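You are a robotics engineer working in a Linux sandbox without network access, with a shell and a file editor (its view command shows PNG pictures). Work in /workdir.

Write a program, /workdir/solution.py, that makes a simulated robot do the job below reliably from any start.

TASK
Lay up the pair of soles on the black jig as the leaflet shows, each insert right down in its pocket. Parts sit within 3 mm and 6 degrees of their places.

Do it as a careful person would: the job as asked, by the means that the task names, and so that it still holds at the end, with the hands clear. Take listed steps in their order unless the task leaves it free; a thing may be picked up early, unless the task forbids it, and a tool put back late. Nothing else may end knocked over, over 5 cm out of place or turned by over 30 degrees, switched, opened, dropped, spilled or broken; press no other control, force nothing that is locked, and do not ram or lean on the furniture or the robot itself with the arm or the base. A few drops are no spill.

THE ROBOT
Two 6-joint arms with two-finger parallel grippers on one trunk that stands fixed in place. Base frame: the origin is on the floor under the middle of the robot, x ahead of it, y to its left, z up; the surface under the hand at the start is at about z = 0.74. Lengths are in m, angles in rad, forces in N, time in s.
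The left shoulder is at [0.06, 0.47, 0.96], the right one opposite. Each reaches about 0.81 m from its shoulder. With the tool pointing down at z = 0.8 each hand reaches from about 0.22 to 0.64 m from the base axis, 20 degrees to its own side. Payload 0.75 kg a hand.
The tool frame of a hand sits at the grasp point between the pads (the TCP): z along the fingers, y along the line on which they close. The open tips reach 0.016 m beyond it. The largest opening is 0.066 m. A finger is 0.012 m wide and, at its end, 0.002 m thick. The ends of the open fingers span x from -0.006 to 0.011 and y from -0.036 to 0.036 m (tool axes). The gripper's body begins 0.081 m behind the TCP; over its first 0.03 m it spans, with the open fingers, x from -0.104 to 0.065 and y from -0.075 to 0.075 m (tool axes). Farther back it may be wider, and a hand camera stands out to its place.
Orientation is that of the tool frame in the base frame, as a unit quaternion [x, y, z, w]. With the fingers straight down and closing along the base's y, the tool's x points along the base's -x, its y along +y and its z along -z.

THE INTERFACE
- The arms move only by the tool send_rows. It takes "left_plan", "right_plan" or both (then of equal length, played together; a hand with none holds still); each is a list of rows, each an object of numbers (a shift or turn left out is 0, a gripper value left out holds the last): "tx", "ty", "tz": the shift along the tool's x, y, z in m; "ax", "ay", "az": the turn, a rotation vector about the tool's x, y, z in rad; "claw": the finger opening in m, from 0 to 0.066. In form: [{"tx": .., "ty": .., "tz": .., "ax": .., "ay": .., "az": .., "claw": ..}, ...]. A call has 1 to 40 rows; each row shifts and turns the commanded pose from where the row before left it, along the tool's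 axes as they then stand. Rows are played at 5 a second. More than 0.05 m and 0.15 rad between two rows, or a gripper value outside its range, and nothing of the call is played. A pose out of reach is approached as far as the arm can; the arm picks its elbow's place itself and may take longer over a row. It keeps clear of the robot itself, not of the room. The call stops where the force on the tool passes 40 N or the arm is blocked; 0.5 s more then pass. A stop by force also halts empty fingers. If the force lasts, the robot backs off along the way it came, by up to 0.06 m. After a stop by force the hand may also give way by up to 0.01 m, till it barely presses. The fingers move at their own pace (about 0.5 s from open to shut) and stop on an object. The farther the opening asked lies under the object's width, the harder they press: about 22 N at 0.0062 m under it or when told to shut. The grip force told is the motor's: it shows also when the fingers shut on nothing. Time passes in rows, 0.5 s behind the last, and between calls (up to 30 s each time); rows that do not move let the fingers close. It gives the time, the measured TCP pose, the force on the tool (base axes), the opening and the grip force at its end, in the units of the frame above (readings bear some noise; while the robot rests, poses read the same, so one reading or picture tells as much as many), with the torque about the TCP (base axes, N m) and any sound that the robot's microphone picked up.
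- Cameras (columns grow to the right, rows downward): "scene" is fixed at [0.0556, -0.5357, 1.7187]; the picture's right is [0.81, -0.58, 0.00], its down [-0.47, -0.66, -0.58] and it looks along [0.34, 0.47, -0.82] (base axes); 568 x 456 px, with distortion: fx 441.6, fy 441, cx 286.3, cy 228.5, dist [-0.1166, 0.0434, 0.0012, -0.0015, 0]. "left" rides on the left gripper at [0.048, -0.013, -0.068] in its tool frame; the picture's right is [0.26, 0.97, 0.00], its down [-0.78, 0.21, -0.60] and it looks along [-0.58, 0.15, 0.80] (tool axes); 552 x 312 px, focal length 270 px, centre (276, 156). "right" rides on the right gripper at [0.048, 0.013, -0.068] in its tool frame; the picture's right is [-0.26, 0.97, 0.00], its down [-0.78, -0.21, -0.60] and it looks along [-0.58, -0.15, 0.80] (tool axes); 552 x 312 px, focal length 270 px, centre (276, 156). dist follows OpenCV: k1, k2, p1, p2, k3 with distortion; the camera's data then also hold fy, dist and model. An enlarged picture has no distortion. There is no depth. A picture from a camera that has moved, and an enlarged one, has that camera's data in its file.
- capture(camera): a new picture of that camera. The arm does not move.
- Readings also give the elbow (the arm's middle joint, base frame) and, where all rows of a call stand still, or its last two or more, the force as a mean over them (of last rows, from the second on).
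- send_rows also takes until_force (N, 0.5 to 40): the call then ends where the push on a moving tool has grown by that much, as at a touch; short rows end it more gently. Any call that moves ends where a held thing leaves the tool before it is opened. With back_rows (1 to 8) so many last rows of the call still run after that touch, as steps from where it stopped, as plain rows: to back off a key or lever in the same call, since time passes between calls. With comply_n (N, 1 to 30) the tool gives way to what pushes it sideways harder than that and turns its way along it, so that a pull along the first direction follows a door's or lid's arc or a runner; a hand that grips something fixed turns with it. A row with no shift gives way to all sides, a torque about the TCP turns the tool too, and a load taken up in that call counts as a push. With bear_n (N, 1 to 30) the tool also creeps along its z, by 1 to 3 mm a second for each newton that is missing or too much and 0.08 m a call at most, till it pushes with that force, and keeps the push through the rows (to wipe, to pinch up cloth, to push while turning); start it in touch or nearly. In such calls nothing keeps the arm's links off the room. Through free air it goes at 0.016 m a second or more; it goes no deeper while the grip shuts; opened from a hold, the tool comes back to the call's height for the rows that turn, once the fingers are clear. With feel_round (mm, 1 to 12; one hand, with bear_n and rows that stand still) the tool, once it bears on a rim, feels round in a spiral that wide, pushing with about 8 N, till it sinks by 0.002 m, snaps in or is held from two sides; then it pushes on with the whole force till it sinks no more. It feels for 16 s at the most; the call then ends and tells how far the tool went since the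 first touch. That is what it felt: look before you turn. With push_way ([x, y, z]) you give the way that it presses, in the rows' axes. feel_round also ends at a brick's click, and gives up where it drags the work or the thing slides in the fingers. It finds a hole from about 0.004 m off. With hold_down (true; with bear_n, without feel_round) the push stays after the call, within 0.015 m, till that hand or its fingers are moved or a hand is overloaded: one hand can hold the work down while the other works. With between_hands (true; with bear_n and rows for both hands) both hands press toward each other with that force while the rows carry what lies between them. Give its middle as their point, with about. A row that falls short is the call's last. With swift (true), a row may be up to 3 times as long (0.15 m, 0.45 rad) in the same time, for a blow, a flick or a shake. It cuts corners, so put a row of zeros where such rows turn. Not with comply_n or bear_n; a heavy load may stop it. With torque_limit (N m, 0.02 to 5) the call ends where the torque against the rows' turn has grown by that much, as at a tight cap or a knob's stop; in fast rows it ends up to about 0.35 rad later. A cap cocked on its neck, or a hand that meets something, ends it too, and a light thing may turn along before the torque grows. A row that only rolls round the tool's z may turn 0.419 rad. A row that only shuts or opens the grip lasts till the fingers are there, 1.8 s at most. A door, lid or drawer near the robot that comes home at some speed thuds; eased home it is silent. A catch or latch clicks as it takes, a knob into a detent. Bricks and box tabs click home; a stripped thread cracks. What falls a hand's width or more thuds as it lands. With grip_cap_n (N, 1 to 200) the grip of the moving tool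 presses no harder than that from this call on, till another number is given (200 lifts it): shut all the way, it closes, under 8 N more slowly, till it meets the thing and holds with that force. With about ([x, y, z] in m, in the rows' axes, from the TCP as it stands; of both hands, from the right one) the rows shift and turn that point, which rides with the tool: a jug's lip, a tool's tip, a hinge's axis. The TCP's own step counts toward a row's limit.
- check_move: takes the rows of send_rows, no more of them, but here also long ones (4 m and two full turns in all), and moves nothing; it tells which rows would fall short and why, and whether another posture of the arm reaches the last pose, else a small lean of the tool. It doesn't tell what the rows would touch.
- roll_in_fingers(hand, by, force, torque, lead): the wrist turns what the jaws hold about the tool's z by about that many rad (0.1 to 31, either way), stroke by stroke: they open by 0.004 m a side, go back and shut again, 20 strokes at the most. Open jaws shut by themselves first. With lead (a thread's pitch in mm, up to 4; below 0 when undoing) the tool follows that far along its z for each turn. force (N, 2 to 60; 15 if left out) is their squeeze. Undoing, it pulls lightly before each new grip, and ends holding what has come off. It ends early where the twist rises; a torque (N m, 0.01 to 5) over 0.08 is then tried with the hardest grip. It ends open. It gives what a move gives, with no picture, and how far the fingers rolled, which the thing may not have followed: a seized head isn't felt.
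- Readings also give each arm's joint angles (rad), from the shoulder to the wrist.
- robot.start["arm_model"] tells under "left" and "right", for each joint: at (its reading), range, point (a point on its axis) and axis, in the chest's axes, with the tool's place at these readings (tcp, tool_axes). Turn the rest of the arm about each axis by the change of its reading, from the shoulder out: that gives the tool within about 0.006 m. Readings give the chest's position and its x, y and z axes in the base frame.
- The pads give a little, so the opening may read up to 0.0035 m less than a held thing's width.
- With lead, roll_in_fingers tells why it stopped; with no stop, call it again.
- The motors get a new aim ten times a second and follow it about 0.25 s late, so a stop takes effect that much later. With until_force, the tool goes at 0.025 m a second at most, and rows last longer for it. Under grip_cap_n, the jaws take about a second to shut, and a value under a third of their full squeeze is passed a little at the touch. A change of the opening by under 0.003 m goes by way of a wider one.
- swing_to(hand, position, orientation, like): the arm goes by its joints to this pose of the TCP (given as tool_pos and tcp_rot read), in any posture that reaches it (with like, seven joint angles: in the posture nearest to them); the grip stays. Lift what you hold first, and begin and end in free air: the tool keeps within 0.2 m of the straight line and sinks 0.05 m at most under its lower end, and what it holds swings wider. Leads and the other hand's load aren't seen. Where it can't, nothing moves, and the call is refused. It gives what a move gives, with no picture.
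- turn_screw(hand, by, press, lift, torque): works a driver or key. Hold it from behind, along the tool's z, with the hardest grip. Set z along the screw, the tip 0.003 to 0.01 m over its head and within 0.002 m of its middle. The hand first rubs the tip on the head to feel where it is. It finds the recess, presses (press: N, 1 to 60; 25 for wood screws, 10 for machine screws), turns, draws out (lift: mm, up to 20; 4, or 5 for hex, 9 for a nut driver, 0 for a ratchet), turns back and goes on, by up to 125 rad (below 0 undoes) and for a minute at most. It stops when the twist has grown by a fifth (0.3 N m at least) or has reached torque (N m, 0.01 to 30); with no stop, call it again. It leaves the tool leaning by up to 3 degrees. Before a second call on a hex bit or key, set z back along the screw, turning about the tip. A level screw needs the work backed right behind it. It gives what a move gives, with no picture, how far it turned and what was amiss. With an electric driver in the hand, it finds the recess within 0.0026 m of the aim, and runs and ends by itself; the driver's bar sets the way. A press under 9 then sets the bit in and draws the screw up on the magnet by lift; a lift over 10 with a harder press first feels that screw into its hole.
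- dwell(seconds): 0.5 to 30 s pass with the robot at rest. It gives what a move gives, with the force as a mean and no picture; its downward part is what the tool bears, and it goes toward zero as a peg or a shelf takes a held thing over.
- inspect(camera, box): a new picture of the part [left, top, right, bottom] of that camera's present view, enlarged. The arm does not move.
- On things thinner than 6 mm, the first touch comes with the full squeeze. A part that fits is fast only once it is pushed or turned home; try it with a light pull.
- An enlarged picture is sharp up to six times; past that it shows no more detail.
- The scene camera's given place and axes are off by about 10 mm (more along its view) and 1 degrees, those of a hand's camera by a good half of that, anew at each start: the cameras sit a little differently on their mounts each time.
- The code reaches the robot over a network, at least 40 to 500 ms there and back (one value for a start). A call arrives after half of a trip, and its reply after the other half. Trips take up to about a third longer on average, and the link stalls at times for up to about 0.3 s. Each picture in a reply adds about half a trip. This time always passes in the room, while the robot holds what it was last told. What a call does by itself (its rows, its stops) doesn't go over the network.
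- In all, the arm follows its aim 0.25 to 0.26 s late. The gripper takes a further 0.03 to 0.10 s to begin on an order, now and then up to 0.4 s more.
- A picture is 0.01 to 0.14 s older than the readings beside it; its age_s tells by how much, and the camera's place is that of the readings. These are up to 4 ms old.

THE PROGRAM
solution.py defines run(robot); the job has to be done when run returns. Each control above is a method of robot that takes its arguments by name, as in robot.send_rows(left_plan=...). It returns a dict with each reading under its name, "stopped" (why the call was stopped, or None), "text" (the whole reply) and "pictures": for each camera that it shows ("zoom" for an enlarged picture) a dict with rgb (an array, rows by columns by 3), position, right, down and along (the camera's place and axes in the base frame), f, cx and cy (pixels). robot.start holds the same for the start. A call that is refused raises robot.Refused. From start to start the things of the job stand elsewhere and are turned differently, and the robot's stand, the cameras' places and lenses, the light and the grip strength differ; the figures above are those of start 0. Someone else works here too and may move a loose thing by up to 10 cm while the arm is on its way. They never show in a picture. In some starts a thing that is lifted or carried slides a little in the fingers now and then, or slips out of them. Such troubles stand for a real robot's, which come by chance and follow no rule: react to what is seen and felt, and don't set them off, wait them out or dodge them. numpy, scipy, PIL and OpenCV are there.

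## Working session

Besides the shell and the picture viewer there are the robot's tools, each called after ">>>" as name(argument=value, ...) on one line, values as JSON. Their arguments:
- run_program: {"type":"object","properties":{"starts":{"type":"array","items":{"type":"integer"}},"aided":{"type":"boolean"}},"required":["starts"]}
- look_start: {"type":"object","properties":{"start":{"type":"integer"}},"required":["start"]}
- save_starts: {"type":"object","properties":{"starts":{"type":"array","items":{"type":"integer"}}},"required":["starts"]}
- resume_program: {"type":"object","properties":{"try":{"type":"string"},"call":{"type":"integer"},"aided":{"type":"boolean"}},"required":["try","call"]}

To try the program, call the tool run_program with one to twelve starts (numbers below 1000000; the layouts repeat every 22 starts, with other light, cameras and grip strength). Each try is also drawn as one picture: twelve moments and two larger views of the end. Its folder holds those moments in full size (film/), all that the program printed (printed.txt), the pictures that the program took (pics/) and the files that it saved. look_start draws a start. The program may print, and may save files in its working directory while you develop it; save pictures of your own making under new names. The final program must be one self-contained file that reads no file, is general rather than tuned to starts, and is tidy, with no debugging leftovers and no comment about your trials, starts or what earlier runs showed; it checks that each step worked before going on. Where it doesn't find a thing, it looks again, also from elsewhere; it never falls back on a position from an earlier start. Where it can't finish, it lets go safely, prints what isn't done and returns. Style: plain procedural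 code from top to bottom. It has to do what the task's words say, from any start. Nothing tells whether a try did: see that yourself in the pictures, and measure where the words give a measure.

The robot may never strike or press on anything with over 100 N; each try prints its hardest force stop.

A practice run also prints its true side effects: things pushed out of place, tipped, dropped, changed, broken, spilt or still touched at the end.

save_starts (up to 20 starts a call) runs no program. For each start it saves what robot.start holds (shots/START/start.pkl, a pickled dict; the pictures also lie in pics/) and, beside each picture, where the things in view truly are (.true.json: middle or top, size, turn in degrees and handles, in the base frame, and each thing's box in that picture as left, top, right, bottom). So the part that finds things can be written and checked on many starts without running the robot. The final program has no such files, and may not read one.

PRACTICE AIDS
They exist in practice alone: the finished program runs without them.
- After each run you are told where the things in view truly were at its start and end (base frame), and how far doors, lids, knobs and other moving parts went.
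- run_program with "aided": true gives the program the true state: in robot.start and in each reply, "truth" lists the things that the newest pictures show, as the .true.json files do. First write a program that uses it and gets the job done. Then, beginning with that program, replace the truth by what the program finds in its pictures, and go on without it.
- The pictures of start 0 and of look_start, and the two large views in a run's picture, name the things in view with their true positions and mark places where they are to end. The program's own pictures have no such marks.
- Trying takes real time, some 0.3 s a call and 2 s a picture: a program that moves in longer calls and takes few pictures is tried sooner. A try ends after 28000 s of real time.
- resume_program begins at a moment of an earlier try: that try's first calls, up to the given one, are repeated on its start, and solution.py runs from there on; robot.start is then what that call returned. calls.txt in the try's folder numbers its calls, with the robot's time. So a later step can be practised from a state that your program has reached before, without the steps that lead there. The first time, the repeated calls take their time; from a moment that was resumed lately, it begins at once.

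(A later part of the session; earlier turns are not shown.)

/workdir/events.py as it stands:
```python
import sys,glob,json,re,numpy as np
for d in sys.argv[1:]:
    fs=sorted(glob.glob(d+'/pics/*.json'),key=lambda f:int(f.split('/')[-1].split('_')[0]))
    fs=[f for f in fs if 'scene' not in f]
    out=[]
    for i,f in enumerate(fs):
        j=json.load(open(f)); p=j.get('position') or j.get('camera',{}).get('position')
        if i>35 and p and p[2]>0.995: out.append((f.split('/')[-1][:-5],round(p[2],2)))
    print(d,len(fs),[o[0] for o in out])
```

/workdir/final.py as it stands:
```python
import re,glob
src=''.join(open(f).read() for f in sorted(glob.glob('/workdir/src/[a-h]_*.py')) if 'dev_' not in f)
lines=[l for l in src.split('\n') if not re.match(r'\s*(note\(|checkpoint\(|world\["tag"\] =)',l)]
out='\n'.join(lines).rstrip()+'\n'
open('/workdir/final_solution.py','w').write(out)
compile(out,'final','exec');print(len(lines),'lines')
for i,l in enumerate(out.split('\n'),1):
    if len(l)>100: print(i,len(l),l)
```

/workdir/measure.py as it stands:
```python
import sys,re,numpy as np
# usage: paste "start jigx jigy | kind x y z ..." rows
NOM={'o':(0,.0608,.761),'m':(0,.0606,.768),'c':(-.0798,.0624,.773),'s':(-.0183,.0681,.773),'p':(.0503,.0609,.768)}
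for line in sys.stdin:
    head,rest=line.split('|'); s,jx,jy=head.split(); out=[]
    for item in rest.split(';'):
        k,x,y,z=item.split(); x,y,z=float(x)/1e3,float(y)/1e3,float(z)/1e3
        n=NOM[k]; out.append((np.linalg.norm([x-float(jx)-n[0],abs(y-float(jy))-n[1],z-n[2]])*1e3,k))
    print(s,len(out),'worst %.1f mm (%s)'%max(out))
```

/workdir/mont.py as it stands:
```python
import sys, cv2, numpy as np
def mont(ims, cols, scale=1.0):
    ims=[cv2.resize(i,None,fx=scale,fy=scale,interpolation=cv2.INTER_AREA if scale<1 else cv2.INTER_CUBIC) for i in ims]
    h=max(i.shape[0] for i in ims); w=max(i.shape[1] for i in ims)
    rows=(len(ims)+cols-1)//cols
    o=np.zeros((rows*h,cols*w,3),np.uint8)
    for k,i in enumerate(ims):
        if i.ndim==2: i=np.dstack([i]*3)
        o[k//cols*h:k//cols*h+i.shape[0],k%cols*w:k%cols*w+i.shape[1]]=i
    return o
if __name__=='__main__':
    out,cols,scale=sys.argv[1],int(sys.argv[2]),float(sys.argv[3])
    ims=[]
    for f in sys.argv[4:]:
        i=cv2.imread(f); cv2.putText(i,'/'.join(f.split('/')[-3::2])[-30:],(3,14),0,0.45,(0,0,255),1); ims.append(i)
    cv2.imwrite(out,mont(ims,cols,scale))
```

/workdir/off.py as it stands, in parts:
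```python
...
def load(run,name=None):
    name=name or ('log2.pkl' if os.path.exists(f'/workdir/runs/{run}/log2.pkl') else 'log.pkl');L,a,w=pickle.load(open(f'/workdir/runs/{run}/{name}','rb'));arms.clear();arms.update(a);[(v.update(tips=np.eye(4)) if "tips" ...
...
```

```bash
cd /workdir; d=$(ls -d runs/* | tail -1); echo $d; grep -E "over|TRUE|stroke|RESEAT|CALL" $d/notes.txt | cut -c1-150 | sed "s/, 'foot_top.*//; s/'centre': //; s/'yaw.*'tilt'/ tilt/"
```

```text
runs/046_start125
1399.0   over cushion right [2.1091 1.1749 0.    ] {[0.453, -0.112, 0.773],  tilt: 0
1399.0   over shank right [1.6613 0.8384 0.    ] {[0.515, -0.118, 0.773],  tilt: 0
1399.0   over pad right [1.7329 0.6271 0.    ] {[0.583, -0.11, 0.768],  tilt: 0
1399.0 TRUE UP cushion right [-2.1091 -1.1749 -0.    ]
1410.6   stroke [ 0.0581  0.1431 -0.2197] [2.5, 2.7, 11.9]
1411.9   stroke [-0.2936  0.0021 -0.1441] [6.3, 7.3, 9.0]
1413.3   stroke [-0.811  -0.1731 -0.052 ] [9.3, 9.3, 7.7]
1414.7   stroke [-2.0089 -0.9679 -0.0575] [11.3, 10.7, 4.7]
1416.0   stroke [-2.3084 -1.0668 -0.0581] [10.4, 9.2, 6.3]
1417.4   stroke [-2.5082 -1.0661 -0.0581] [8.8, 8.1, 5.9]
1424.7   over cushion right [0.5987 0.8619 0.    ] {[0.451, -0.112, 0.773],  tilt: 0
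1424.7   over shank right [0.5104 0.8358 0.    ] {[0.514, -0.117, 0.773],  tilt: 0
1424.7   over pad right [0.5956 0.9869 0.    ] {[0.582, -0.11, 0.768],  tilt: 0
1424.7 TRUE UP pad right [-0.5956 -0.9869 -0.    ]
1436.3   stroke [0.9811 0.7266 0.1003] [1.1, 3.4, 7.3]
1437.8   stroke [ 0.7213  0.564  -0.2195] [14.9, 11.4, 4.7]
1439.4   stroke [-0.8085 -0.39   -0.0589] [17.7, 13.5, 3.4]
1440.7   stroke [-1.9067 -1.3933  0.0248] [16.7, 13.2, 3.1]
1442.0   stroke [-2.093  -1.4955  0.0412] [16.4, 12.8, 2.3]
1443.4   stroke [-2.1929 -1.594   0.0405] [7.4, 6.1, 3.5]
1450.4   over cushion right [0.1118 1.0609 0.    ] {[0.451, -0.111, 0.773],  tilt: 0
1450.4   over shank right [0.0087 0.653  0.    ] {[0.513, -0.118, 0.773],  tilt: 0
1450.4   over pad right [-0.136   0.3333  0.    ] {[0.581, -0.111, 0.768],  tilt: 0
1450.4 TRUE UP cushion right [-0.1118 -1.0609 -0.    ]
1461.8   stroke [ 0.2737  0.1419 -0.3046] [3.4, 4.5, 10.9]
1463.4   stroke [ 0.2392  0.1801 -0.2194] [6.0, 6.1, 9.6]
1464.7   stroke [ 0.1171  0.0034 -0.2318] [7.7, 9.7, 7.7]
1466.1   stroke [-1.0049 -1.2733 -0.256 ] [9.0, 11.1, 6.2]
1467.4   stroke [-1.1213 -1.5898 -0.2817] [8.9, 10.9, 5.5]
1468.8   stroke [-1.1278 -1.7913 -0.2907] [7.2, 9.0, 5.2]
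1476.2   over cushion right [0.3235 0.8981 0.    ] {[0.451, -0.112, 0.773],  tilt: 0
1476.2   over shank right [0.2147 0.7157 0.    ] {[0.513, -0.118, 0.773],  tilt: 0
1476.2   over pad right [-0.1037  0.4777  0.    ] {[0.581, -0.111, 0.768],  tilt: 0
1492.7   over cushion left [ 0.4515 -2.2582  0.    ] {[0.451, 0.01, 0.773],  tilt: 0
1492.7   over shank left [-0.1599 -0.9941  0.    ] {[0.513, 0.017, 0.773],  tilt: 0
1492.7   over pad left [-0.2305  0.0852  0.    ] {[0.581, 0.011, 0.768],  tilt: 0
1492.7 TRUE UP cushion left [-0.4515  2.2582 -0.    ]
1504.4   stroke [ 0.3673 -0.2643 -0.3189] [6.0, -6.7, 9.0]
1505.8   stroke [0.2969 0.0898 0.0868] [8.6, -10.4, 7.5]
1507.2   stroke [ 0.2168  0.2406 -0.0079] [9.8, -10.2, 6.3]
1508.5   stroke [-0.3554  1.2758 -0.0688] [11.5, -12.2, 4.7]
1509.9   stroke [-0.6597  1.7766 -0.0653] [11.5, -13.8, 4.2]
1511.2   stroke [-0.8645  2.1886 -0.0757] [11.8, -12.8, 4.0]
1518.9   over cushion left [-0.1588 -0.4523  0.    ] {[0.451, 0.012, 0.773],  tilt: 0
1518.9   over shank left [-0.4974 -0.6265  0.    ] {[0.513, 0.017, 0.773],  tilt: 0
1518.9   over pad left [-0.5943 -0.3338  0.    ] {[0.581, 0.01, 0.768],  tilt: 0
1518.9 TRUE UP shank left [ 0.4974  0.6265 -0.    ]
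1530.8   stroke [ 0.1021  0.0006 -0.0008] [1.1, -1.3, 10.3]
1532.2   stroke [ 0.1593  0.0001 -0.0408] [-0.1, -0.7, 10.0]
1533.5   stroke [ 0.1613 -0.1     0.0592] [-2.2, -0.2, 9.8]
1534.8   stroke [ 0.2457 -0.0698  0.0023] [-3.5, 0.5, 8.6]
1536.2   stroke [ 0.3194 -0.0908  0.0049] [-5.4, 2.5, 9.6]
1537.5   stroke [ 0.3791 -0.0561  0.018 ] [3.2, -6.1, 8.8]
1545.0   over cushion left [-0.1508 -0.5599  0.    ] {[0.451, 0.012, 0.773],  tilt: 0
1545.0   over shank left [-0.2847 -0.9887  0.    ] {[0.513, 0.018, 0.773],  tilt: 0
1545.0   over pad left [-0.2986 -0.9012  0.    ] {[0.581, 0.01, 0.768],  tilt: 0
1545.0 TRUE UP shank left [ 0.2847  0.9887 -0.    ]
1557.0   stroke [ 0.1187 -0.0012 -0.238 ] [10.5, -8.7, 10.0]
1558.3   stroke [ 0.0709  0.1249 -0.2171] [12.1, -12.4, 7.0]
1559.7   stroke [ 0.0692  0.19   -0.171 ] [13.4, -12.5, 6.9]
1561.1   stroke [-0.0373  0.3634 -0.2305] [14.3, -14.3, 6.2]
1562.4   stroke [-0.0307  0.3724 -0.1376] [9.0, -10.1, 5.6]
1563.8   stroke [ 0.0694  0.4825 -0.1521] [7.7, -9.2, 6.1]
1571.2   over cushion left [-0.0409 -0.5512  0.    ] {[0.451, 0.012, 0.773],  tilt: 0
1571.2   over shank left [-0.3657 -0.813   0.    ] {[0.512, 0.018, 0.773],  tilt: 0
1571.2   over pad left [-0.3816 -0.6561  0.    ] {[0.581, 0.01, 0.768],  tilt: 0
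```

```bash
cd /workdir; cp -r src src_v12; python final.py && cp final_solution.py solution.py && cp final_solution.py final_v12.py; python - <<'EOF'
import ast,re,collections
s=open('solution.py').read(); t=ast.parse(s)
loads=collections.Counter(n.id for n in ast.walk(t) if isinstance(n,ast.Name) and isinstance(n.ctx,ast.Load))
tops=[n.name for n in t.body if isinstance(n,ast.FunctionDef)]+[x.id for n in t.body if isinstance(n,ast.Assign) for tg in n.targets for x in ast.walk(tg) if isinstance(x,ast.Name)]
print('unused',[n for n in tops if not loads[n]], 'dups',[n for n,c in collections.Counter(tops).items() if c>1])
for f in [n for n in t.body if isinstance(n,ast.FunctionDef)]:
    st={n.id for n in ast.walk(f) if isinstance(n,ast.Name) and isinstance(n.ctx,ast.Store)}|{a.arg for a in f.args.args}
    ld={n.id for n in ast.walk(f) if isinstance(n,ast.Name) and isinstance(n.ctx,ast.Load)}
    if st-ld-{'_'}: print(f.name,st-ld-{'_'})
print(re.findall(r'.*(?:truth|open\(|pickle|note\(|checkpoint|"tag").*',s))
EOF
sed -n '/^def look_over/,$p' solution.py; grep -h "CHECK " runs/044_*/notes.txt | grep -o "'tilt': [0-9.]*" | sort | uniq -c
```

```text
2007 lines
unused ['run'] dups []
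[]
def look_over(foot):
    """Look at a finished sole once more, and seat again any insert that has left its pocket.

    Returns the shift that leads each of the other inserts to its exact place on the jig."""
    side, midsole, shifts = FEET[foot], world["laid"]["midsole", foot], {}
    pictures = views_of(midsole["pose"][:3, 3], foot, 0.2, 0.03)
    for kind in INSERTS if pictures else ():
        sight_base(kind, foot, pictures)
        seat = seat_of(kind, foot)
        seen = look_at(kind, seat, pictures)
        if seen is not None and gap(seen, seat) < TOLERANCE:
            fit = locate(kind, seat, leeway(kind, MM, FIXED, FIXED, 0.03), pictures, (6, 4, 3, 2))
            place = world["jig"] @ pose((POCKETS[kind] - (0, NEST_SPACING / 2, 0)) * (1, side, 1))
            shifts[kind] = (place - fit["pose"])[:3, 3] * (1, 1, 0)
        else:
            part = world["laid"].pop((kind, foot))
            if not lay(part, foot, placed=True):
                return {}
            world["laid"][kind, foot] = part
    return shifts


def true_up(foot):
    """Ease a sole back by an insert, where the play of pins, rim and pocket adds up to one side."""
    for tries_left in (3, 2, 1, 0):
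        shifts = look_over(foot)
        kind = max(shifts, key=lambda each: length(shifts[each]), default=None)
        if kind is None or length(shifts[kind]) < TOLERANCE * (0.75 if tries_left else 1):
            return
        if tries_left:
            press(*reach_for(pressing_point(kind, foot)), [shifts[kind]] * 6)
    del world["laid"][kind, foot]


def withdraw():
    """Set down whatever is still held, and take both hands clear of the work."""
    for hand in HANDS:
        if arms[hand]["load"]:
            height = held_pose(hand)[2, 3] - relief(None)[cells(held_pose(hand)[:3, 3])]
            glide(hand, DOWN * height)
            let_go(hand)
        park(hand)


def run(robot):
    world.clear()
    world.update(robot=robot, laid={})
    set_up_arms(robot.start)
    try:
        if get_ready() and lay_up():
            for foot in FEET:
                true_up(foot)
    except (robot.Refused, ValueError, IndexError) as error:
        print(f"Stopped early: {error}")
    withdraw()
    for kind, foot in itertools.product(KINDS, FEET):
        if (kind, foot) not in world["laid"]:
            print(f"Not done: the {foot} {kind} is not in its place.")
    171 'tilt': 0
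      1 'tilt': 17
      2 'tilt': 2
      2 'tilt': 3
      1 'tilt': 4
```

>>> run_program(starts=[221,222,225,227,229,230,232,235,236,237,238,239])

```text
start 221: the program ran to its end; ended at 1329 s after 690 calls; force stops 1, the hardest at 40 N; side effects: none; picture: runs/047_start221/film.png
truly, at the start (base frame, m): left-foot outsole middle [0.55, 0.171, 0.749], turned 3.0 degrees; left-foot midsole middle [0.534, -0.284, 0.752], turned -171.0 degrees; heel cushion middle [0.377, 0.202, 0.746], turned 44.0 degrees; arch shank middle [0.454, -0.094, 0.755], turned 48.0 degrees; forefoot pad middle [0.317, -0.27, 0.744], turned -128.0 degrees; right-foot outsole middle [0.467, 0.391, 0.749], turned 162.0 degrees; right-foot midsole middle [0.556, -0.455, 0.752], turned 5.0 degrees; heel cushion middle [0.299, 0.184, 0.746], turned 137.0 degrees; arch shank middle [0.312, -0.195, 0.743], turned 81.0 degrees; forefoot pad middle [0.343, -0.435, 0.744], turned 43.0 degrees; shank rest middle [0.298, 0.01, 0.745], turned -90.0 degrees; shank rest middle [0.298, -0.11, 0.745], turned -90.0 degrees
truly, at the end (base frame, m): left-foot outsole middle [0.482, 0.01, 0.761], turned 0.0 degrees; left-foot midsole middle [0.482, 0.01, 0.768], turned 1.0 degrees; heel cushion middle [0.402, 0.012, 0.773], turned 18.0 degrees; arch shank middle [0.464, -0.117, 0.773], turned 0.0 degrees; forefoot pad middle [0.532, 0.01, 0.768], turned -179.0 degrees; right-foot outsole middle [0.482, -0.11, 0.761], turned 0.0 degrees; right-foot midsole middle [0.482, -0.11, 0.768], turned 0.0 degrees; heel cushion middle [0.401, -0.112, 0.773], turned -21.0 degrees; arch shank middle [0.464, 0.017, 0.773], turned -179.0 degrees; shank rest middle [0.298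, -0.11, 0.745], turned -90.0 degrees; shank rest middle [0.298, 0.01, 0.745], turned -90.0 degrees

start 222: the program ran to its end; ended at 1375 s after 718 calls; force stops 0; side effects: none; picture: runs/047_start222/film.png
truly, at the start (base frame, m): left-foot outsole middle [0.527, 0.147, 0.749], turned -1.0 degrees; left-foot midsole middle [0.512, -0.232, 0.752], turned -6.0 degrees; heel cushion middle [0.326, 0.108, 0.746], turned -58.0 degrees; arch shank middle [0.344, -0.246, 0.743], turned 0.0 degrees; forefoot pad middle [0.387, -0.436, 0.744], turned -152.0 degrees; right-foot outsole middle [0.493, 0.335, 0.749], turned -10.0 degrees; right-foot midsole middle [0.618, -0.434, 0.752], turned -169.0 degrees; heel cushion middle [0.338, 0.205, 0.746], turned -39.0 degrees; arch shank middle [0.568, 0.071, 0.755], turned -170.0 degrees; forefoot pad middle [0.695, -0.318, 0.744], turned 173.0 degrees; shank rest middle [0.348, 0.01, 0.745], turned -90.0 degrees; shank rest middle [0.348, -0.11, 0.745], turned -90.0 degrees
truly, at the end (base frame, m): left-foot outsole middle [0.531, 0.011, 0.761], turned 0.0 degrees; left-foot midsole middle [0.531, 0.011, 0.768], turned 0.0 degrees; heel cushion middle [0.451, -0.113, 0.773], turned -133.0 degrees; arch shank middle [0.511, -0.119, 0.773], turned 179.0 degrees; forefoot pad middle [0.58, -0.112, 0.768], turned -1.0 degrees; right-foot outsole middle [0.531, -0.112, 0.761], turned 0.0 degrees; right-foot midsole middle [0.53, -0.112, 0.768], turned 0.0 degrees; heel cushion middle [0.451, 0.013, 0.773], turned -139.0 degrees; arch shank middle [0.512, 0.019, 0.773], turned -180.0 degrees; forefoot pad middle [0.58, 0.011, 0.768], turned -180.0 degrees; shank rest middle [0.348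, -0.11, 0.745], turned -90.0 degrees; shank rest middle [0.348, 0.01, 0.745], turned -90.0 degrees

start 225: the program ran to its end; ended at 1135 s after 640 calls; force stops 0; side effects: none; picture: runs/047_start225/film.png
truly, at the start (base frame, m): left-foot outsole middle [0.443, 0.18, 0.749], turned -4.0 degrees; left-foot midsole middle [0.492, -0.25, 0.752], turned -180.0 degrees; heel cushion middle [0.278, 0.103, 0.746], turned -62.0 degrees; arch shank middle [0.262, -0.024, 0.743], turned 76.0 degrees; forefoot pad middle [0.315, -0.266, 0.744], turned 83.0 degrees; right-foot outsole middle [0.476, 0.395, 0.749], turned -11.0 degrees; right-foot midsole middle [0.537, -0.464, 0.752], turned -143.0 degrees; heel cushion middle [0.319, 0.353, 0.746], turned 3.0 degrees; arch shank middle [0.468, -0.126, 0.755], turned 14.0 degrees; forefoot pad middle [0.304, -0.376, 0.744], turned -43.0 degrees; shank rest middle [0.298, 0.01, 0.745], turned -90.0 degrees; shank rest middle [0.298, -0.11, 0.745], turned -90.0 degrees
truly, at the end (base frame, m): left-foot outsole middle [0.481, 0.011, 0.761], turned 0.0 degrees; left-foot midsole middle [0.481, 0.011, 0.768], turned 0.0 degrees; heel cushion middle [0.4, -0.114, 0.773], turned -164.0 degrees; arch shank middle [0.462, 0.018, 0.773], turned 179.0 degrees; forefoot pad middle [0.531, 0.01, 0.768], turned -1.0 degrees; right-foot outsole middle [0.481, -0.112, 0.761], turned 0.0 degrees; right-foot midsole middle [0.48, -0.112, 0.768], turned 0.0 degrees; heel cushion middle [0.401, 0.013, 0.773], turned -107.0 degrees; arch shank middle [0.462, -0.12, 0.773], turned 0.0 degrees; forefoot pad middle [0.53, -0.113, 0.768], turned 180.0 degrees; shank rest middle [0.298, -0.11, 0.745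], turned -90.0 degrees; shank rest middle [0.298, 0.01, 0.745], turned -90.0 degrees

start 227: the program ran to its end; ended at 1077 s after 585 calls; force stops 0; side effects: none; picture: runs/047_start227/film.png
truly, at the start (base frame, m): left-foot outsole middle [0.521, 0.161, 0.749], turned -8.0 degrees; left-foot midsole middle [0.541, -0.236, 0.752], turned -179.0 degrees; heel cushion middle [0.351, 0.093, 0.746], turned -18.0 degrees; arch shank middle [0.624, 0.025, 0.755], turned -85.0 degrees; right-foot outsole middle [0.538, 0.291, 0.749], turned -171.0 degrees; right-foot midsole middle [0.549, -0.451, 0.752], turned -171.0 degrees; heel cushion middle [0.361, 0.234, 0.746], turned -128.0 degrees; arch shank middle [0.423, -0.326, 0.743], turned -143.0 degrees; forefoot pad middle [0.363, -0.421, 0.744], turned 95.0 degrees; shank rest middle [0.348, 0.01, 0.745], turned -90.0 degrees
truly, at the end (base frame, m): left-foot outsole middle [0.53, 0.01, 0.761], turned 0.0 degrees; left-foot midsole middle [0.53, 0.01, 0.768], turned 0.0 degrees; heel cushion middle [0.451, -0.112, 0.773], turned -44.0 degrees; arch shank middle [0.512, 0.018, 0.773], turned 0.0 degrees; forefoot pad middle [0.581, 0.01, 0.768], turned -180.0 degrees; right-foot outsole middle [0.531, -0.111, 0.761], turned 0.0 degrees; right-foot midsole middle [0.531, -0.112, 0.768], turned -1.0 degrees; heel cushion middle [0.45, 0.011, 0.773], turned -162.0 degrees; arch shank middle [0.512, -0.119, 0.773], turned -1.0 degrees; forefoot pad middle [0.581, -0.112, 0.768], turned -1.0 degrees; shank rest middle [0.348, -0.11, 0.745], turned -90.0 degrees; shank rest middle [0.348, 0.01, 0.745], turned -90.0 degrees

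start 229: the program ran to its end; ended at 998 s after 556 calls; force stops 0; side effects: none; picture: runs/047_start229/film.png
truly, at the start (base frame, m): left-foot outsole middle [0.529, 0.145, 0.749], turned 0.0 degrees; left-foot midsole middle [0.604, -0.24, 0.752], turned 169.0 degrees; heel cushion middle [0.424, 0.286, 0.746], turned -2.0 degrees; arch shank middle [0.485, -0.05, 0.755], turned 46.0 degrees; forefoot pad middle [0.363, -0.269, 0.744], turned -172.0 degrees; right-foot outsole middle [0.56, 0.376, 0.749], turned 98.0 degrees; right-foot midsole middle [0.605, -0.428, 0.752], turned -137.0 degrees; heel cushion middle [0.344, 0.083, 0.746], turned -21.0 degrees; arch shank middle [0.332, -0.097, 0.752], turned 42.0 degrees; forefoot pad middle [0.376, -0.371, 0.744], turned -22.0 degrees; shank rest middle [0.348, 0.01, 0.745], turned -90.0 degrees; shank rest middle [0.343, -0.069, 0.745], turned -90.0 degrees
truly, at the end (base frame, m): left-foot outsole middle [0.531, 0.011, 0.761], turned 0.0 degrees; left-foot midsole middle [0.532, 0.011, 0.768], turned 0.0 degrees; forefoot pad middle [0.582, 0.011, 0.768], turned -180.0 degrees; right-foot outsole middle [0.531, -0.111, 0.761], turned 0.0 degrees; right-foot midsole middle [0.531, -0.111, 0.768], turned 0.0 degrees; heel cushion middle [0.451, -0.113, 0.773], turned -61.0 degrees; arch shank middle [0.513, 0.017, 0.773], turned -180.0 degrees; forefoot pad middle [0.58, -0.111, 0.768], turned -180.0 degrees; shank rest middle [0.343, -0.069, 0.745], turned -90.0 degrees; shank rest middle [0.348, 0.01, 0.745], turned -90.0 degrees

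start 230: the program ran to its end; ended at 1290 s after 637 calls; force stops 0; side effects: none; picture: runs/047_start230/film.png
truly, at the start (base frame, m): left-foot outsole middle [0.484, 0.15, 0.749], turned -4.0 degrees; left-foot midsole middle [0.519, -0.235, 0.752], turned 0.0 degrees; heel cushion middle [0.296, 0.12, 0.746], turned 107.0 degrees; arch shank middle [0.454, 0.042, 0.755], turned -60.0 degrees; forefoot pad middle [0.36, -0.26, 0.744], turned 125.0 degrees; right-foot outsole middle [0.412, 0.363, 0.749], turned 175.0 degrees; right-foot midsole middle [0.463, -0.399, 0.752], turned 18.0 degrees; heel cushion middle [0.381, 0.261, 0.746], turned 122.0 degrees; arch shank middle [0.332, -0.101, 0.754], turned -42.0 degrees; forefoot pad middle [0.299, -0.176, 0.744], turned 156.0 degrees; shank rest middle [0.298, 0.01, 0.745], turned -90.0 degrees; shank rest middle [0.301, -0.069, 0.745], turned -101.0 degrees
truly, at the end (base frame, m): left-foot outsole middle [0.481, 0.012, 0.761], turned 0.0 degrees; left-foot midsole middle [0.482, 0.012, 0.768], turned 0.0 degrees; heel cushion middle [0.401, -0.112, 0.773], turned 19.0 degrees; arch shank middle [0.464, -0.117, 0.773], turned -180.0 degrees; forefoot pad middle [0.532, -0.109, 0.768], turned -180.0 degrees; right-foot outsole middle [0.481, -0.11, 0.761], turned 0.0 degrees; right-foot midsole middle [0.481, -0.11, 0.768], turned 0.0 degrees; heel cushion middle [0.402, 0.014, 0.773], turned 16.0 degrees; arch shank middle [0.464, 0.02, 0.773], turned 179.0 degrees; forefoot pad middle [0.532, 0.012, 0.768], turned 0.0 degrees; shank rest middle [0.3, -0.07, 0.745], turned -102.0 degrees; shank rest middle [0.298, 0.01, 0.745], turned -90.0 degrees

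start 232: the program ran to its end; ended at 932 s after 566 calls; force stops 0; side effects: none; picture: runs/047_start232/film.png
truly, at the start (base frame, m): left-foot outsole middle [0.433, 0.108, 0.749], turned 4.0 degrees; left-foot midsole middle [0.547, -0.286, 0.752], turned 179.0 degrees; heel cushion middle [0.275, 0.072, 0.746], turned 143.0 degrees; arch shank middle [0.455, -0.197, 0.755], turned -169.0 degrees; forefoot pad middle [0.305, -0.286, 0.744], turned 70.0 degrees; right-foot outsole middle [0.586, 0.299, 0.749], turned 105.0 degrees; right-foot midsole middle [0.561, -0.426, 0.752], turned -19.0 degrees; heel cushion middle [0.417, 0.253, 0.746], turned -164.0 degrees; arch shank middle [0.448, -0.032, 0.755], turned -60.0 degrees; forefoot pad middle [0.324, -0.47, 0.744], turned -106.0 degrees
truly, at the end (base frame, m): left-foot outsole middle [0.481, -0.04, 0.761], turned -1.0 degrees; left-foot midsole middle [0.481, -0.04, 0.768], turned -1.0 degrees; heel cushion middle [0.401, -0.163, 0.773], turned 134.0 degrees; arch shank middle [0.463, -0.167, 0.773], turned 0.0 degrees; forefoot pad middle [0.532, -0.041, 0.768], turned 180.0 degrees; right-foot outsole middle [0.481, -0.16, 0.761], turned 1.0 degrees; right-foot midsole middle [0.481, -0.16, 0.768], turned 1.0 degrees; heel cushion middle [0.402, -0.037, 0.773], turned 59.0 degrees; arch shank middle [0.464, -0.033, 0.773], turned 179.0 degrees; forefoot pad middle [0.531, -0.16, 0.768], turned 1.0 degrees; shank rest middle [0.298, -0.16, 0.745], turned -90.0 degrees; shank rest middle [0.298, -0.04, 0.745], turned -90.0 degrees

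start 235: the program ran to its end; ended at 1076 s after 636 calls; force stops 0; side effects: none; picture: runs/047_start235/film.png
truly, at the start (base frame, m): left-foot outsole middle [0.501, 0.151, 0.749], turned -6.0 degrees; left-foot midsole middle [0.546, -0.266, 0.752], turned 176.0 degrees; heel cushion middle [0.444, 0.398, 0.746], turned 24.0 degrees; arch shank middle [0.551, -0.168, 0.755], turned -93.0 degrees; forefoot pad middle [0.341, -0.195, 0.744], turned 162.0 degrees; right-foot outsole middle [0.507, 0.276, 0.749], turned -7.0 degrees; right-foot midsole middle [0.593, -0.46, 0.752], turned -140.0 degrees; heel cushion middle [0.34, 0.125, 0.746], turned 123.0 degrees; arch shank middle [0.414, -0.113, 0.755], turned 45.0 degrees; forefoot pad middle [0.375, -0.44, 0.744], turned -149.0 degrees; shank rest middle [0.348, 0.01, 0.745], turned -90.0 degrees; shank rest middle [0.348, -0.11, 0.745], turned -90.0 degrees
truly, at the end (base frame, m): left-foot outsole middle [0.531, 0.01, 0.761], turned -1.0 degrees; left-foot midsole middle [0.531, 0.01, 0.768], turned -1.0 degrees; arch shank middle [0.513, 0.018, 0.773], turned 179.0 degrees; forefoot pad middle [0.58, 0.009, 0.768], turned -1.0 degrees; right-foot outsole middle [0.532, -0.111, 0.761], turned 0.0 degrees; right-foot midsole middle [0.532, -0.11, 0.768], turned 0.0 degrees; heel cushion middle [0.452, -0.113, 0.773], turned 71.0 degrees; arch shank middle [0.514, -0.118, 0.773], turned 0.0 degrees; forefoot pad middle [0.582, -0.11, 0.768], turned 0.0 degrees; shank rest middle [0.348, -0.11, 0.745], turned -90.0 degrees; shank rest middle [0.348, 0.01, 0.745], turned -90.0 degrees

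start 236: the program ran to its end; ended at 1029 s after 532 calls; force stops 0; side effects: none; picture: runs/047_start236/film.png
truly, at the start (base frame, m): left-foot outsole middle [0.561, 0.117, 0.749], turned 23.0 degrees; left-foot midsole middle [0.435, -0.343, 0.752], turned -174.0 degrees; heel cushion middle [0.336, 0.13, 0.746], turned 159.0 degrees; arch shank middle [0.555, -0.136, 0.755], turned 177.0 degrees; forefoot pad middle [0.262, -0.266, 0.744], turned 24.0 degrees; right-foot outsole middle [0.503, 0.285, 0.749], turned 167.0 degrees; right-foot midsole middle [0.6, -0.492, 0.752], turned 23.0 degrees; heel cushion middle [0.303, 0.043, 0.746], turned 142.0 degrees; arch shank middle [0.307, -0.081, 0.753], turned 40.0 degrees; forefoot pad middle [0.373, -0.445, 0.744], turned -160.0 degrees; shank rest middle [0.302, -0.057, 0.745], turned -92.0 degrees; shank rest middle [0.298, -0.16, 0.745], turned -90.0 degrees
truly, at the end (base frame, m): left-foot outsole middle [0.481, -0.039, 0.761], turned 0.0 degrees; left-foot midsole middle [0.481, -0.039, 0.768], turned 0.0 degrees; heel cushion middle [0.402, -0.037, 0.773], turned -65.0 degrees; arch shank middle [0.464, -0.168, 0.773], turned 180.0 degrees; forefoot pad middle [0.532, -0.039, 0.768], turned 180.0 degrees; right-foot outsole middle [0.482, -0.161, 0.761], turned 0.0 degrees; right-foot midsole middle [0.482, -0.161, 0.768], turned 0.0 degrees; heel cushion middle [0.402, -0.162, 0.773], turned 36.0 degrees; arch shank middle [0.464, -0.031, 0.773], turned 180.0 degrees; forefoot pad middle [0.532, -0.161, 0.768], turned -1.0 degrees; shank rest middle [0.298, -0.16, 0.745], turned -90.0 degrees; shank rest middle [0.302, -0.057, 0.745], turned -92.0 degrees

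start 237: the program ran to its end; ended at 1113 s after 578 calls; force stops 0; side effects: none; picture: runs/047_start237/film.png
truly, at the start (base frame, m): left-foot outsole middle [0.482, 0.157, 0.749], turned 2.0 degrees; left-foot midsole middle [0.453, -0.265, 0.752], turned -178.0 degrees; heel cushion middle [0.271, 0.175, 0.746], turned 80.0 degrees; arch shank middle [0.286, -0.328, 0.743], turned 65.0 degrees; forefoot pad middle [0.265, -0.225, 0.744], turned 34.0 degrees; right-foot outsole middle [0.356, 0.332, 0.749], turned -130.0 degrees; right-foot midsole middle [0.613, -0.418, 0.752], turned 38.0 degrees; arch shank middle [0.322, 0.05, 0.749], turned -17.0 degrees; forefoot pad middle [0.382, -0.355, 0.744], turned 135.0 degrees; shank rest middle [0.298, -0.11, 0.745], turned -90.0 degrees
truly, at the end (base frame, m): left-foot outsole middle [0.48, 0.011, 0.761], turned 0.0 degrees; left-foot midsole middle [0.48, 0.011, 0.768], turned 0.0 degrees; heel cushion middle [0.4, 0.013, 0.773], turned -44.0 degrees; arch shank middle [0.463, -0.118, 0.773], turned 179.0 degrees; forefoot pad middle [0.529, 0.01, 0.768], turned 0.0 degrees; right-foot outsole middle [0.481, -0.111, 0.761], turned -1.0 degrees; right-foot midsole middle [0.481, -0.11, 0.768], turned 0.0 degrees; heel cushion middle [0.401, -0.111, 0.773], turned -105.0 degrees; arch shank middle [0.462, 0.019, 0.773], turned 180.0 degrees; forefoot pad middle [0.531, -0.111, 0.768], turned -1.0 degrees; shank rest middle [0.298, -0.11, 0.745], turned -90.0 degrees; shank rest middle [0.298, 0.01, 0.745], turned -90.0 degrees

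start 238: the program ran to its end; ended at 1008 s after 568 calls; force stops 0; side effects: none; picture: runs/047_start238/film.png
truly, at the start (base frame, m): left-foot outsole middle [0.439, 0.152, 0.749], turned -5.0 degrees; left-foot midsole middle [0.412, -0.26, 0.752], turned -179.0 degrees; heel cushion middle [0.273, 0.122, 0.746], turned 10.0 degrees; forefoot pad middle [0.242, -0.278, 0.744], turned -24.0 degrees; right-foot outsole middle [0.435, 0.3, 0.749], turned -6.0 degrees; right-foot midsole middle [0.572, -0.432, 0.752], turned 116.0 degrees; heel cushion middle [0.273, 0.281, 0.746], turned 121.0 degrees; arch shank middle [0.271, 0.207, 0.743], turned 137.0 degrees; forefoot pad middle [0.415, -0.432, 0.744], turned -56.0 degrees; leaflet middle [0.703, -0.058, 0.873], turned -90.0 degrees
truly, at the end (base frame, m): left-foot outsole middle [0.43, 0.01, 0.761], turned 0.0 degrees; left-foot midsole middle [0.43, 0.01, 0.768], turned 0.0 degrees; heel cushion middle [0.353, -0.113, 0.773], turned -90.0 degrees; arch shank middle [0.414, -0.118, 0.773], turned -180.0 degrees; forefoot pad middle [0.48, 0.01, 0.768], turned 180.0 degrees; right-foot outsole middle [0.431, -0.11, 0.761], turned 0.0 degrees; right-foot midsole middle [0.432, -0.11, 0.768], turned 0.0 degrees; heel cushion middle [0.351, 0.012, 0.773], turned -33.0 degrees; arch shank middle [0.412, 0.018, 0.773], turned 0.0 degrees; forefoot pad middle [0.481, -0.11, 0.768], turned -180.0 degrees; shank rest middle [0.248, -0.11, 0.745], turned -90.0 degrees

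start 239: the program ran to its end; ended at 1052 s after 593 calls; force stops 0; side effects: none; picture: runs/047_start239/film.png
truly, at the start (base frame, m): left-foot outsole middle [0.51, 0.156, 0.749], turned -2.0 degrees; left-foot midsole middle [0.518, -0.271, 0.752], turned -154.0 degrees; heel cushion middle [0.365, 0.272, 0.746], turned 87.0 degrees; arch shank middle [0.446, -0.038, 0.755], turned 68.0 degrees; forefoot pad middle [0.293, -0.258, 0.744], turned 126.0 degrees; right-foot outsole middle [0.528, 0.268, 0.749], turned -5.0 degrees; right-foot midsole middle [0.608, -0.443, 0.752], turned -13.0 degrees; heel cushion middle [0.505, 0.37, 0.746], turned 41.0 degrees; arch shank middle [0.439, -0.111, 0.755], turned 8.0 degrees; forefoot pad middle [0.4, -0.413, 0.744], turned 145.0 degrees; shank rest middle [0.298, 0.01, 0.745], turned -90.0 degrees; shank rest middle [0.298, -0.11, 0.745], turned -90.0 degrees
truly, at the end (base frame, m): left-foot outsole middle [0.482, 0.01, 0.761], turned 0.0 degrees; left-foot midsole middle [0.482, 0.01, 0.768], turned 1.0 degrees; heel cushion middle [0.401, -0.112, 0.773], turned -35.0 degrees; arch shank middle [0.463, 0.017, 0.773], turned 1.0 degrees; forefoot pad middle [0.532, 0.01, 0.768], turned 1.0 degrees; right-foot outsole middle [0.48, -0.111, 0.761], turned 0.0 degrees; right-foot midsole middle [0.48, -0.111, 0.768], turned -1.0 degrees; heel cushion middle [0.402, 0.01, 0.773], turned 3.0 degrees; arch shank middle [0.463, -0.118, 0.773], turned 0.0 degrees; forefoot pad middle [0.53, -0.111, 0.768], turned -1.0 degrees; shank rest middle [0.298, -0.11, 0.745], turned -90.0 degrees; shank rest middle [0.298, 0.01, 0.745], turned -90.0 degrees
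```

```bash
cd /workdir; cat runs/047_*/printed.txt; python measure.py <<'EOF'
221 .481 -.05|o 482 10 761;m 482 10 768;c 402 12 773;s 464 -117 773;p 532 10 768;o 482 -110 761;m 482 -110 768;c 401 -112 773;s 464 17 773
222 .531 -.05|o 531 11 761;m 531 11 768;c 451 -113 773;s 511 -119 773;p 580 -112 768;o 531 -112 761;m 530 -112 768;c 451 13 773;s 512 19 773;p 580 11 768
225 .481 -.05|o 481 11 761;m 481 11 768;c 400 -114 773;s 462 18 773;p 531 10 768;o 481 -112 761;m 480 -112 768;c 401 13 773;s 462 -120 773;p 530 -113 768
227 .531 -.05|o 530 10 761;m 530 10 768;c 451 -112 773;s 512 18 773;p 581 10 768;o 531 -111 761;m 531 -112 768;c 450 11 773;s 512 -119 773;p 581 -112 768
229 .531 -.05|o 531 11 761;m 532 11 768;p 582 11 768;o 531 -111 761;m 531 -111 768;c 451 -113 773;s 513 17 773;p 580 -111 768
230 .481 -.05|o 481 12 761;m 482 12 768;c 401 -112 773;s 464 -117 773;p 532 -109 768;o 481 -110 761;m 481 -110 768;c 402 14 773;s 464 20 773;p 532 12 768
232 .481 -.10|o 481 -40 761;m 481 -40 768;c 401 -163 773;s 463 -167 773;p 532 -41 768;o 481 -160 761;m 481 -160 768;c 402 -37 773;s 464 -33 773;p 531 -160 768
235 .531 -.05|o 531 10 761;m 531 10 768;s 513 18 773;p 580 9 768;o 532 -111 761;m 532 -110 768;c 452 -113 773;s 514 -118 773;p 582 -110 768
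236 .481 -.10|o 481 -39 761;m 481 -39 768;c 402 -37 773;s 464 -168 773;p 532 -39 768;o 482 -161 761;m 482 -161 768;c 402 -162 773;s 464 -31 773;p 532 -161 768
237 .481 -.05|o 480 11 761;m 480 11 768;c 400 13 773;s 463 -118 773;p 529 10 768;o 481 -111 761;m 481 -110 768;c 401 -111 773;s 462 19 773;p 531 -111 768
238 .431 -.05|o 430 10 761;m 430 10 768;c 353 -113 773;s 414 -118 773;p 480 10 768;o 431 -110 761;m 432 -110 768;c 351 12 773;s 412 18 773;p 481 -110 768
239 .481 -.05|o 482 10 761;m 482 10 768;c 401 -112 773;s 463 17 773;p 532 10 768;o 480 -111 761;m 480 -111 768;c 402 10 773;s 463 -118 773;p 530 -111 768
EOF
python events.py runs/047_start* | cut -c1-420
f="$(ls runs/047_start221/pics/*right.png | sort -V | tail -2 | head -1) $(ls runs/047_start229/pics/*right.png | sort -V | tail -2 | head -1) $(ls runs/047_start229/pics/*left.png | sort -V | tail -2| head -1) $(ls runs/047_start235/pics/*left.png | sort -V | tail -2| head -1)"; python mont.py tmp/end047.png 2 1.3 $f; grep -v -E "s (send_rows|capture)$" runs/047_start221/calls.txt | head
```

```text
221 9 worst 1.7 mm (s)
222 10 worst 1.9 mm (s)
225 10 worst 2.5 mm (p)
227 10 worst 1.8 mm (c)
229 8 worst 1.3 mm (p)
230 10 worst 2.3 mm (s)
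232 10 worst 2.0 mm (p)
235 9 worst 2.3 mm (p)
236 10 worst 1.6 mm (s)
237 10 worst 2.5 mm (p)
238 10 worst 1.9 mm (c)
239 10 worst 2.5 mm (c)
runs/047_start221 146 ['526_left', '529_left']
runs/047_start222 160 ['208_right', '211_right']
runs/047_start225 147 ['097_right', '101_left', '103_left', '105_left', '107_left', '110_left', '112_left', '114_left', '118_right', '120_right', '122_right', '124_right', '127_right', '129_right', '131_right']
runs/047_start227 127 []
runs/047_start229 127 []
runs/047_start230 139 ['099_left', '102_left', '585_right', '588_right']
runs/047_start232 124 []
runs/047_start235 139 ['438_left', '441_left']
runs/047_start236 121 []
runs/047_start237 130 ['109_left', '113_left']
runs/047_start238 132 ['168_left', '172_left']
runs/047_start239 129 ['383_left', '387_left']
```

View /workdir/tmp/end047.png

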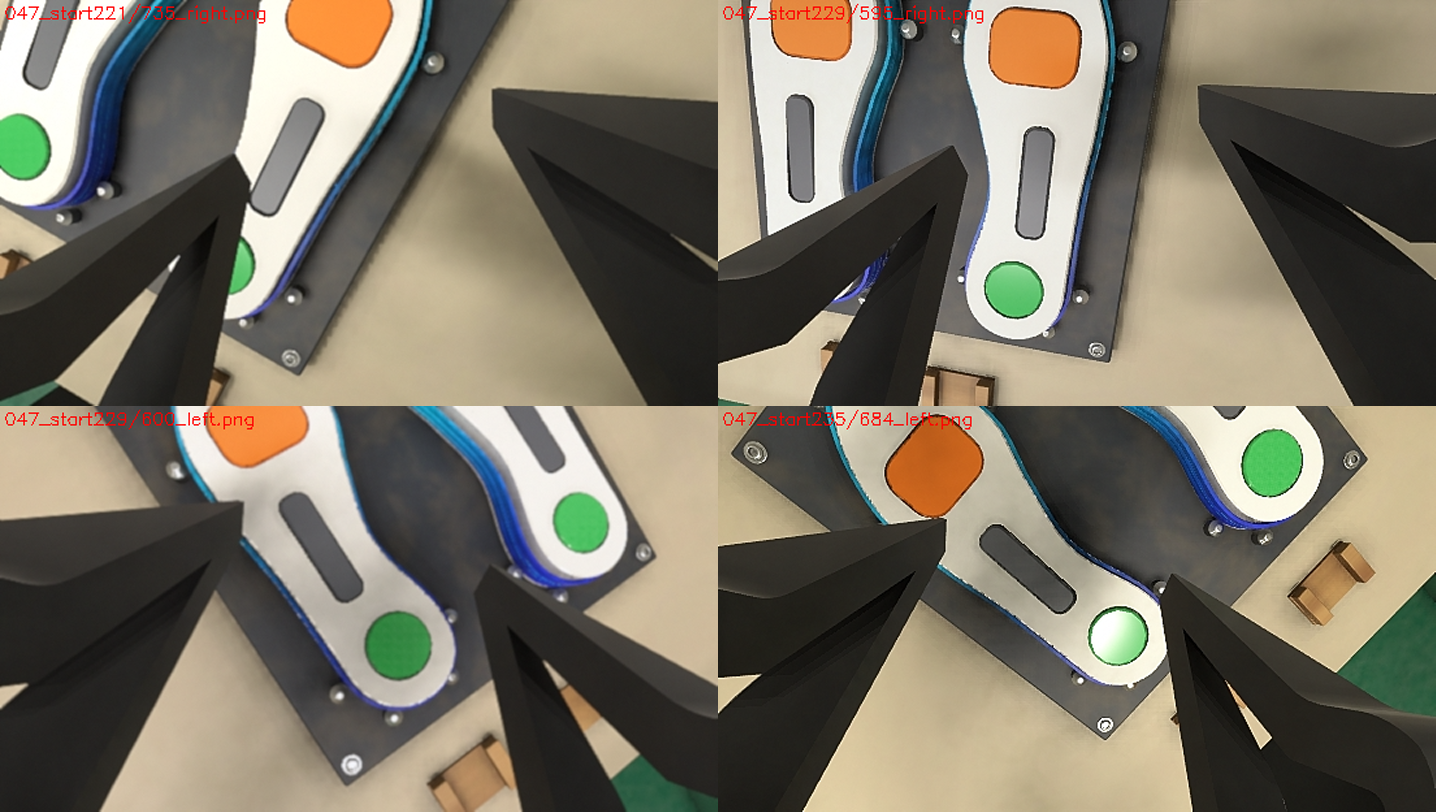

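```bash
cd /workdir; cat > events.py <<'EOF'
import sys,glob,json,numpy as np,cv2
from mont import mont
ims=[]
for d in sys.argv[1:]:
    fs=sorted(glob.glob(d+'/pics/*.json'),key=lambda f:int(f.split('/')[-1].split('_')[0]))
    fs=[f for f in fs if 'scene' not in f][2:]
    caps=[l.split() for l in open(d+'/calls.txt') if 'capture' in l]
    J=[json.load(open(f)) for f in fs]
    D=np.array([(j['position'][2]-.74)/-(.98*j['along'][2]-.2*j['down'][2]) for j in J])
    far=D>0.265; out=[]
    for i in range(33,len(fs)):
        if far[i] and not far[i-1]:
            n=0
            while far[i+n]: n+=1
            out.append((caps[i][0],n,'calls since last picture',int(caps[i][0])-int(caps[i-1][0])))
            for k in (i-1,i):
                im=cv2.imread(fs[k][:-4]+'png'); cv2.putText(im,d[-3:]+' call '+caps[k][0],(5,28),0,1,(0,0,255),2); ims.append(im)
    print(d,len(fs),len(caps),out)
cv2.imwrite('tmp/ev.png',mont(ims,4,.62))
EOF
python events.py runs/047_start*
```

```text
runs/047_start221 144 144 [('476', 2, 'calls since last picture', 2)]
runs/047_start222 158 158 [('174', 2, 'calls since last picture', 12)]
runs/047_start225 145 145 [('74', 16, 'calls since last picture', 3)]
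runs/047_start227 125 125 []
runs/047_start229 125 125 []
runs/047_start230 137 137 [('77', 2, 'calls since last picture', 2), ('532', 2, 'calls since last picture', 12)]
runs/047_start232 122 122 []
runs/047_start235 137 137 [('394', 2, 'calls since last picture', 2)]
runs/047_start236 119 119 []
runs/047_start237 128 128 [('86', 2, 'calls since last picture', 12)]
runs/047_start238 130 130 [('141', 2, 'calls since last picture', 2)]
runs/047_start239 127 127 [('342', 2, 'calls since last picture', 2)]
```

View /workdir/tmp/ev.png

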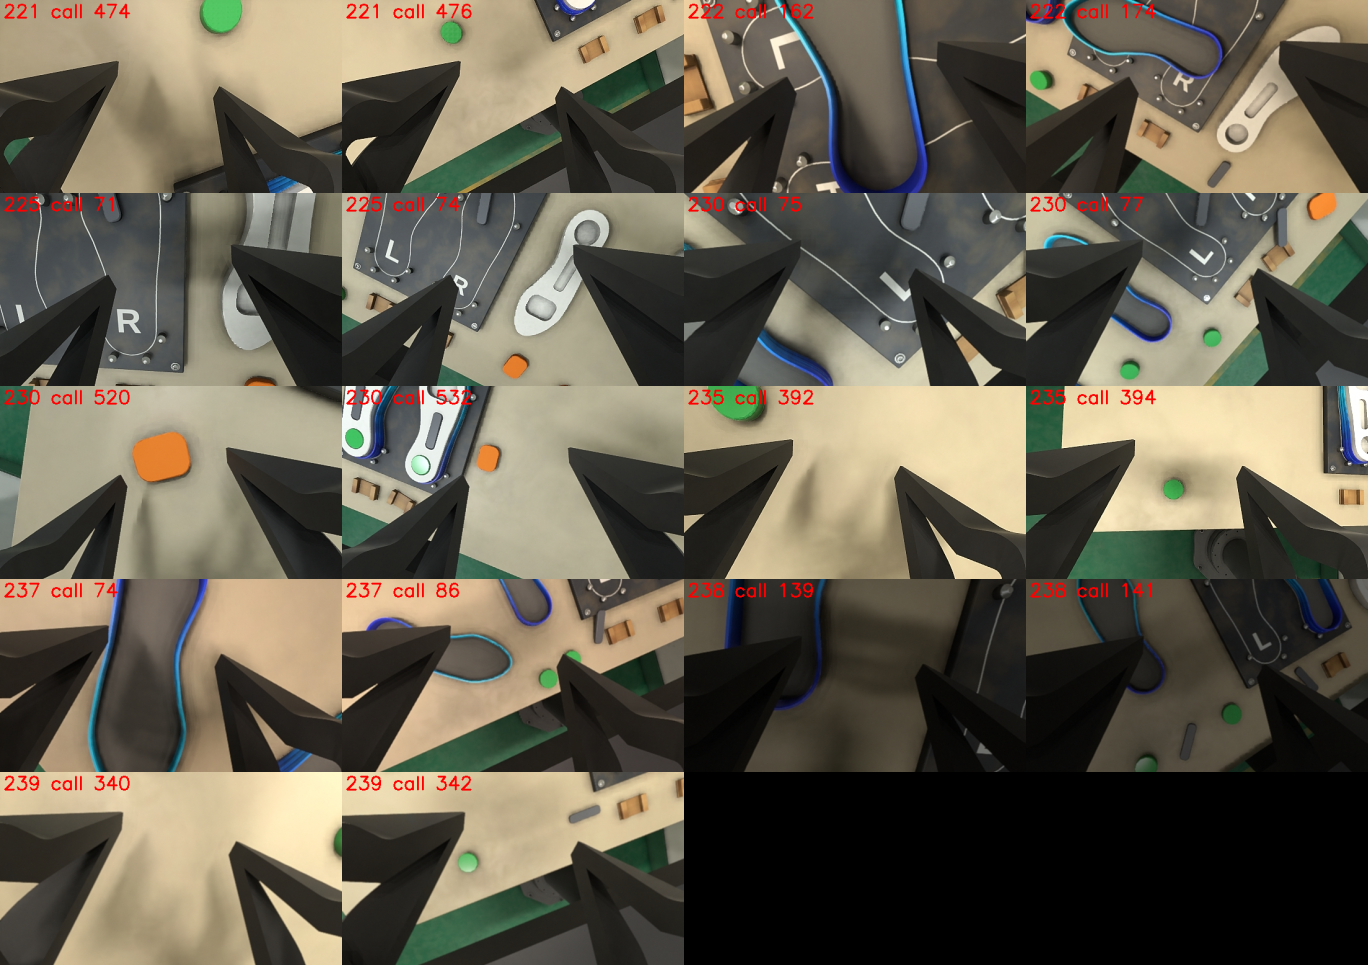

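```bash
cd /workdir; cat > t73.py <<'EOF'
import glob,cv2
from mont import mont
d='runs/047_start221'
fs=sorted(glob.glob(d+'/pics/*.png'),key=lambda f:int(f.split('/')[-1].split('_')[0])); fs=[f for f in fs if 'scene' not in f][2:]
caps=[l.split() for l in open(d+'/calls.txt') if 'capture' in l]; ims=[]
for f,c in zip(fs,caps):
    if 90<int(c[0])<440:
        im=cv2.imread(f); cv2.putText(im,c[0],(5,48),0,1.8,(0,0,255),4); ims.append(im)
print(len(ims)); cv2.imwrite('tmp/s221.png',mont(ims,8,.34))
EOF
python t73.py; cmp solution.py runs/047_start221/solution.py && echo same
```

```text
65
same
```

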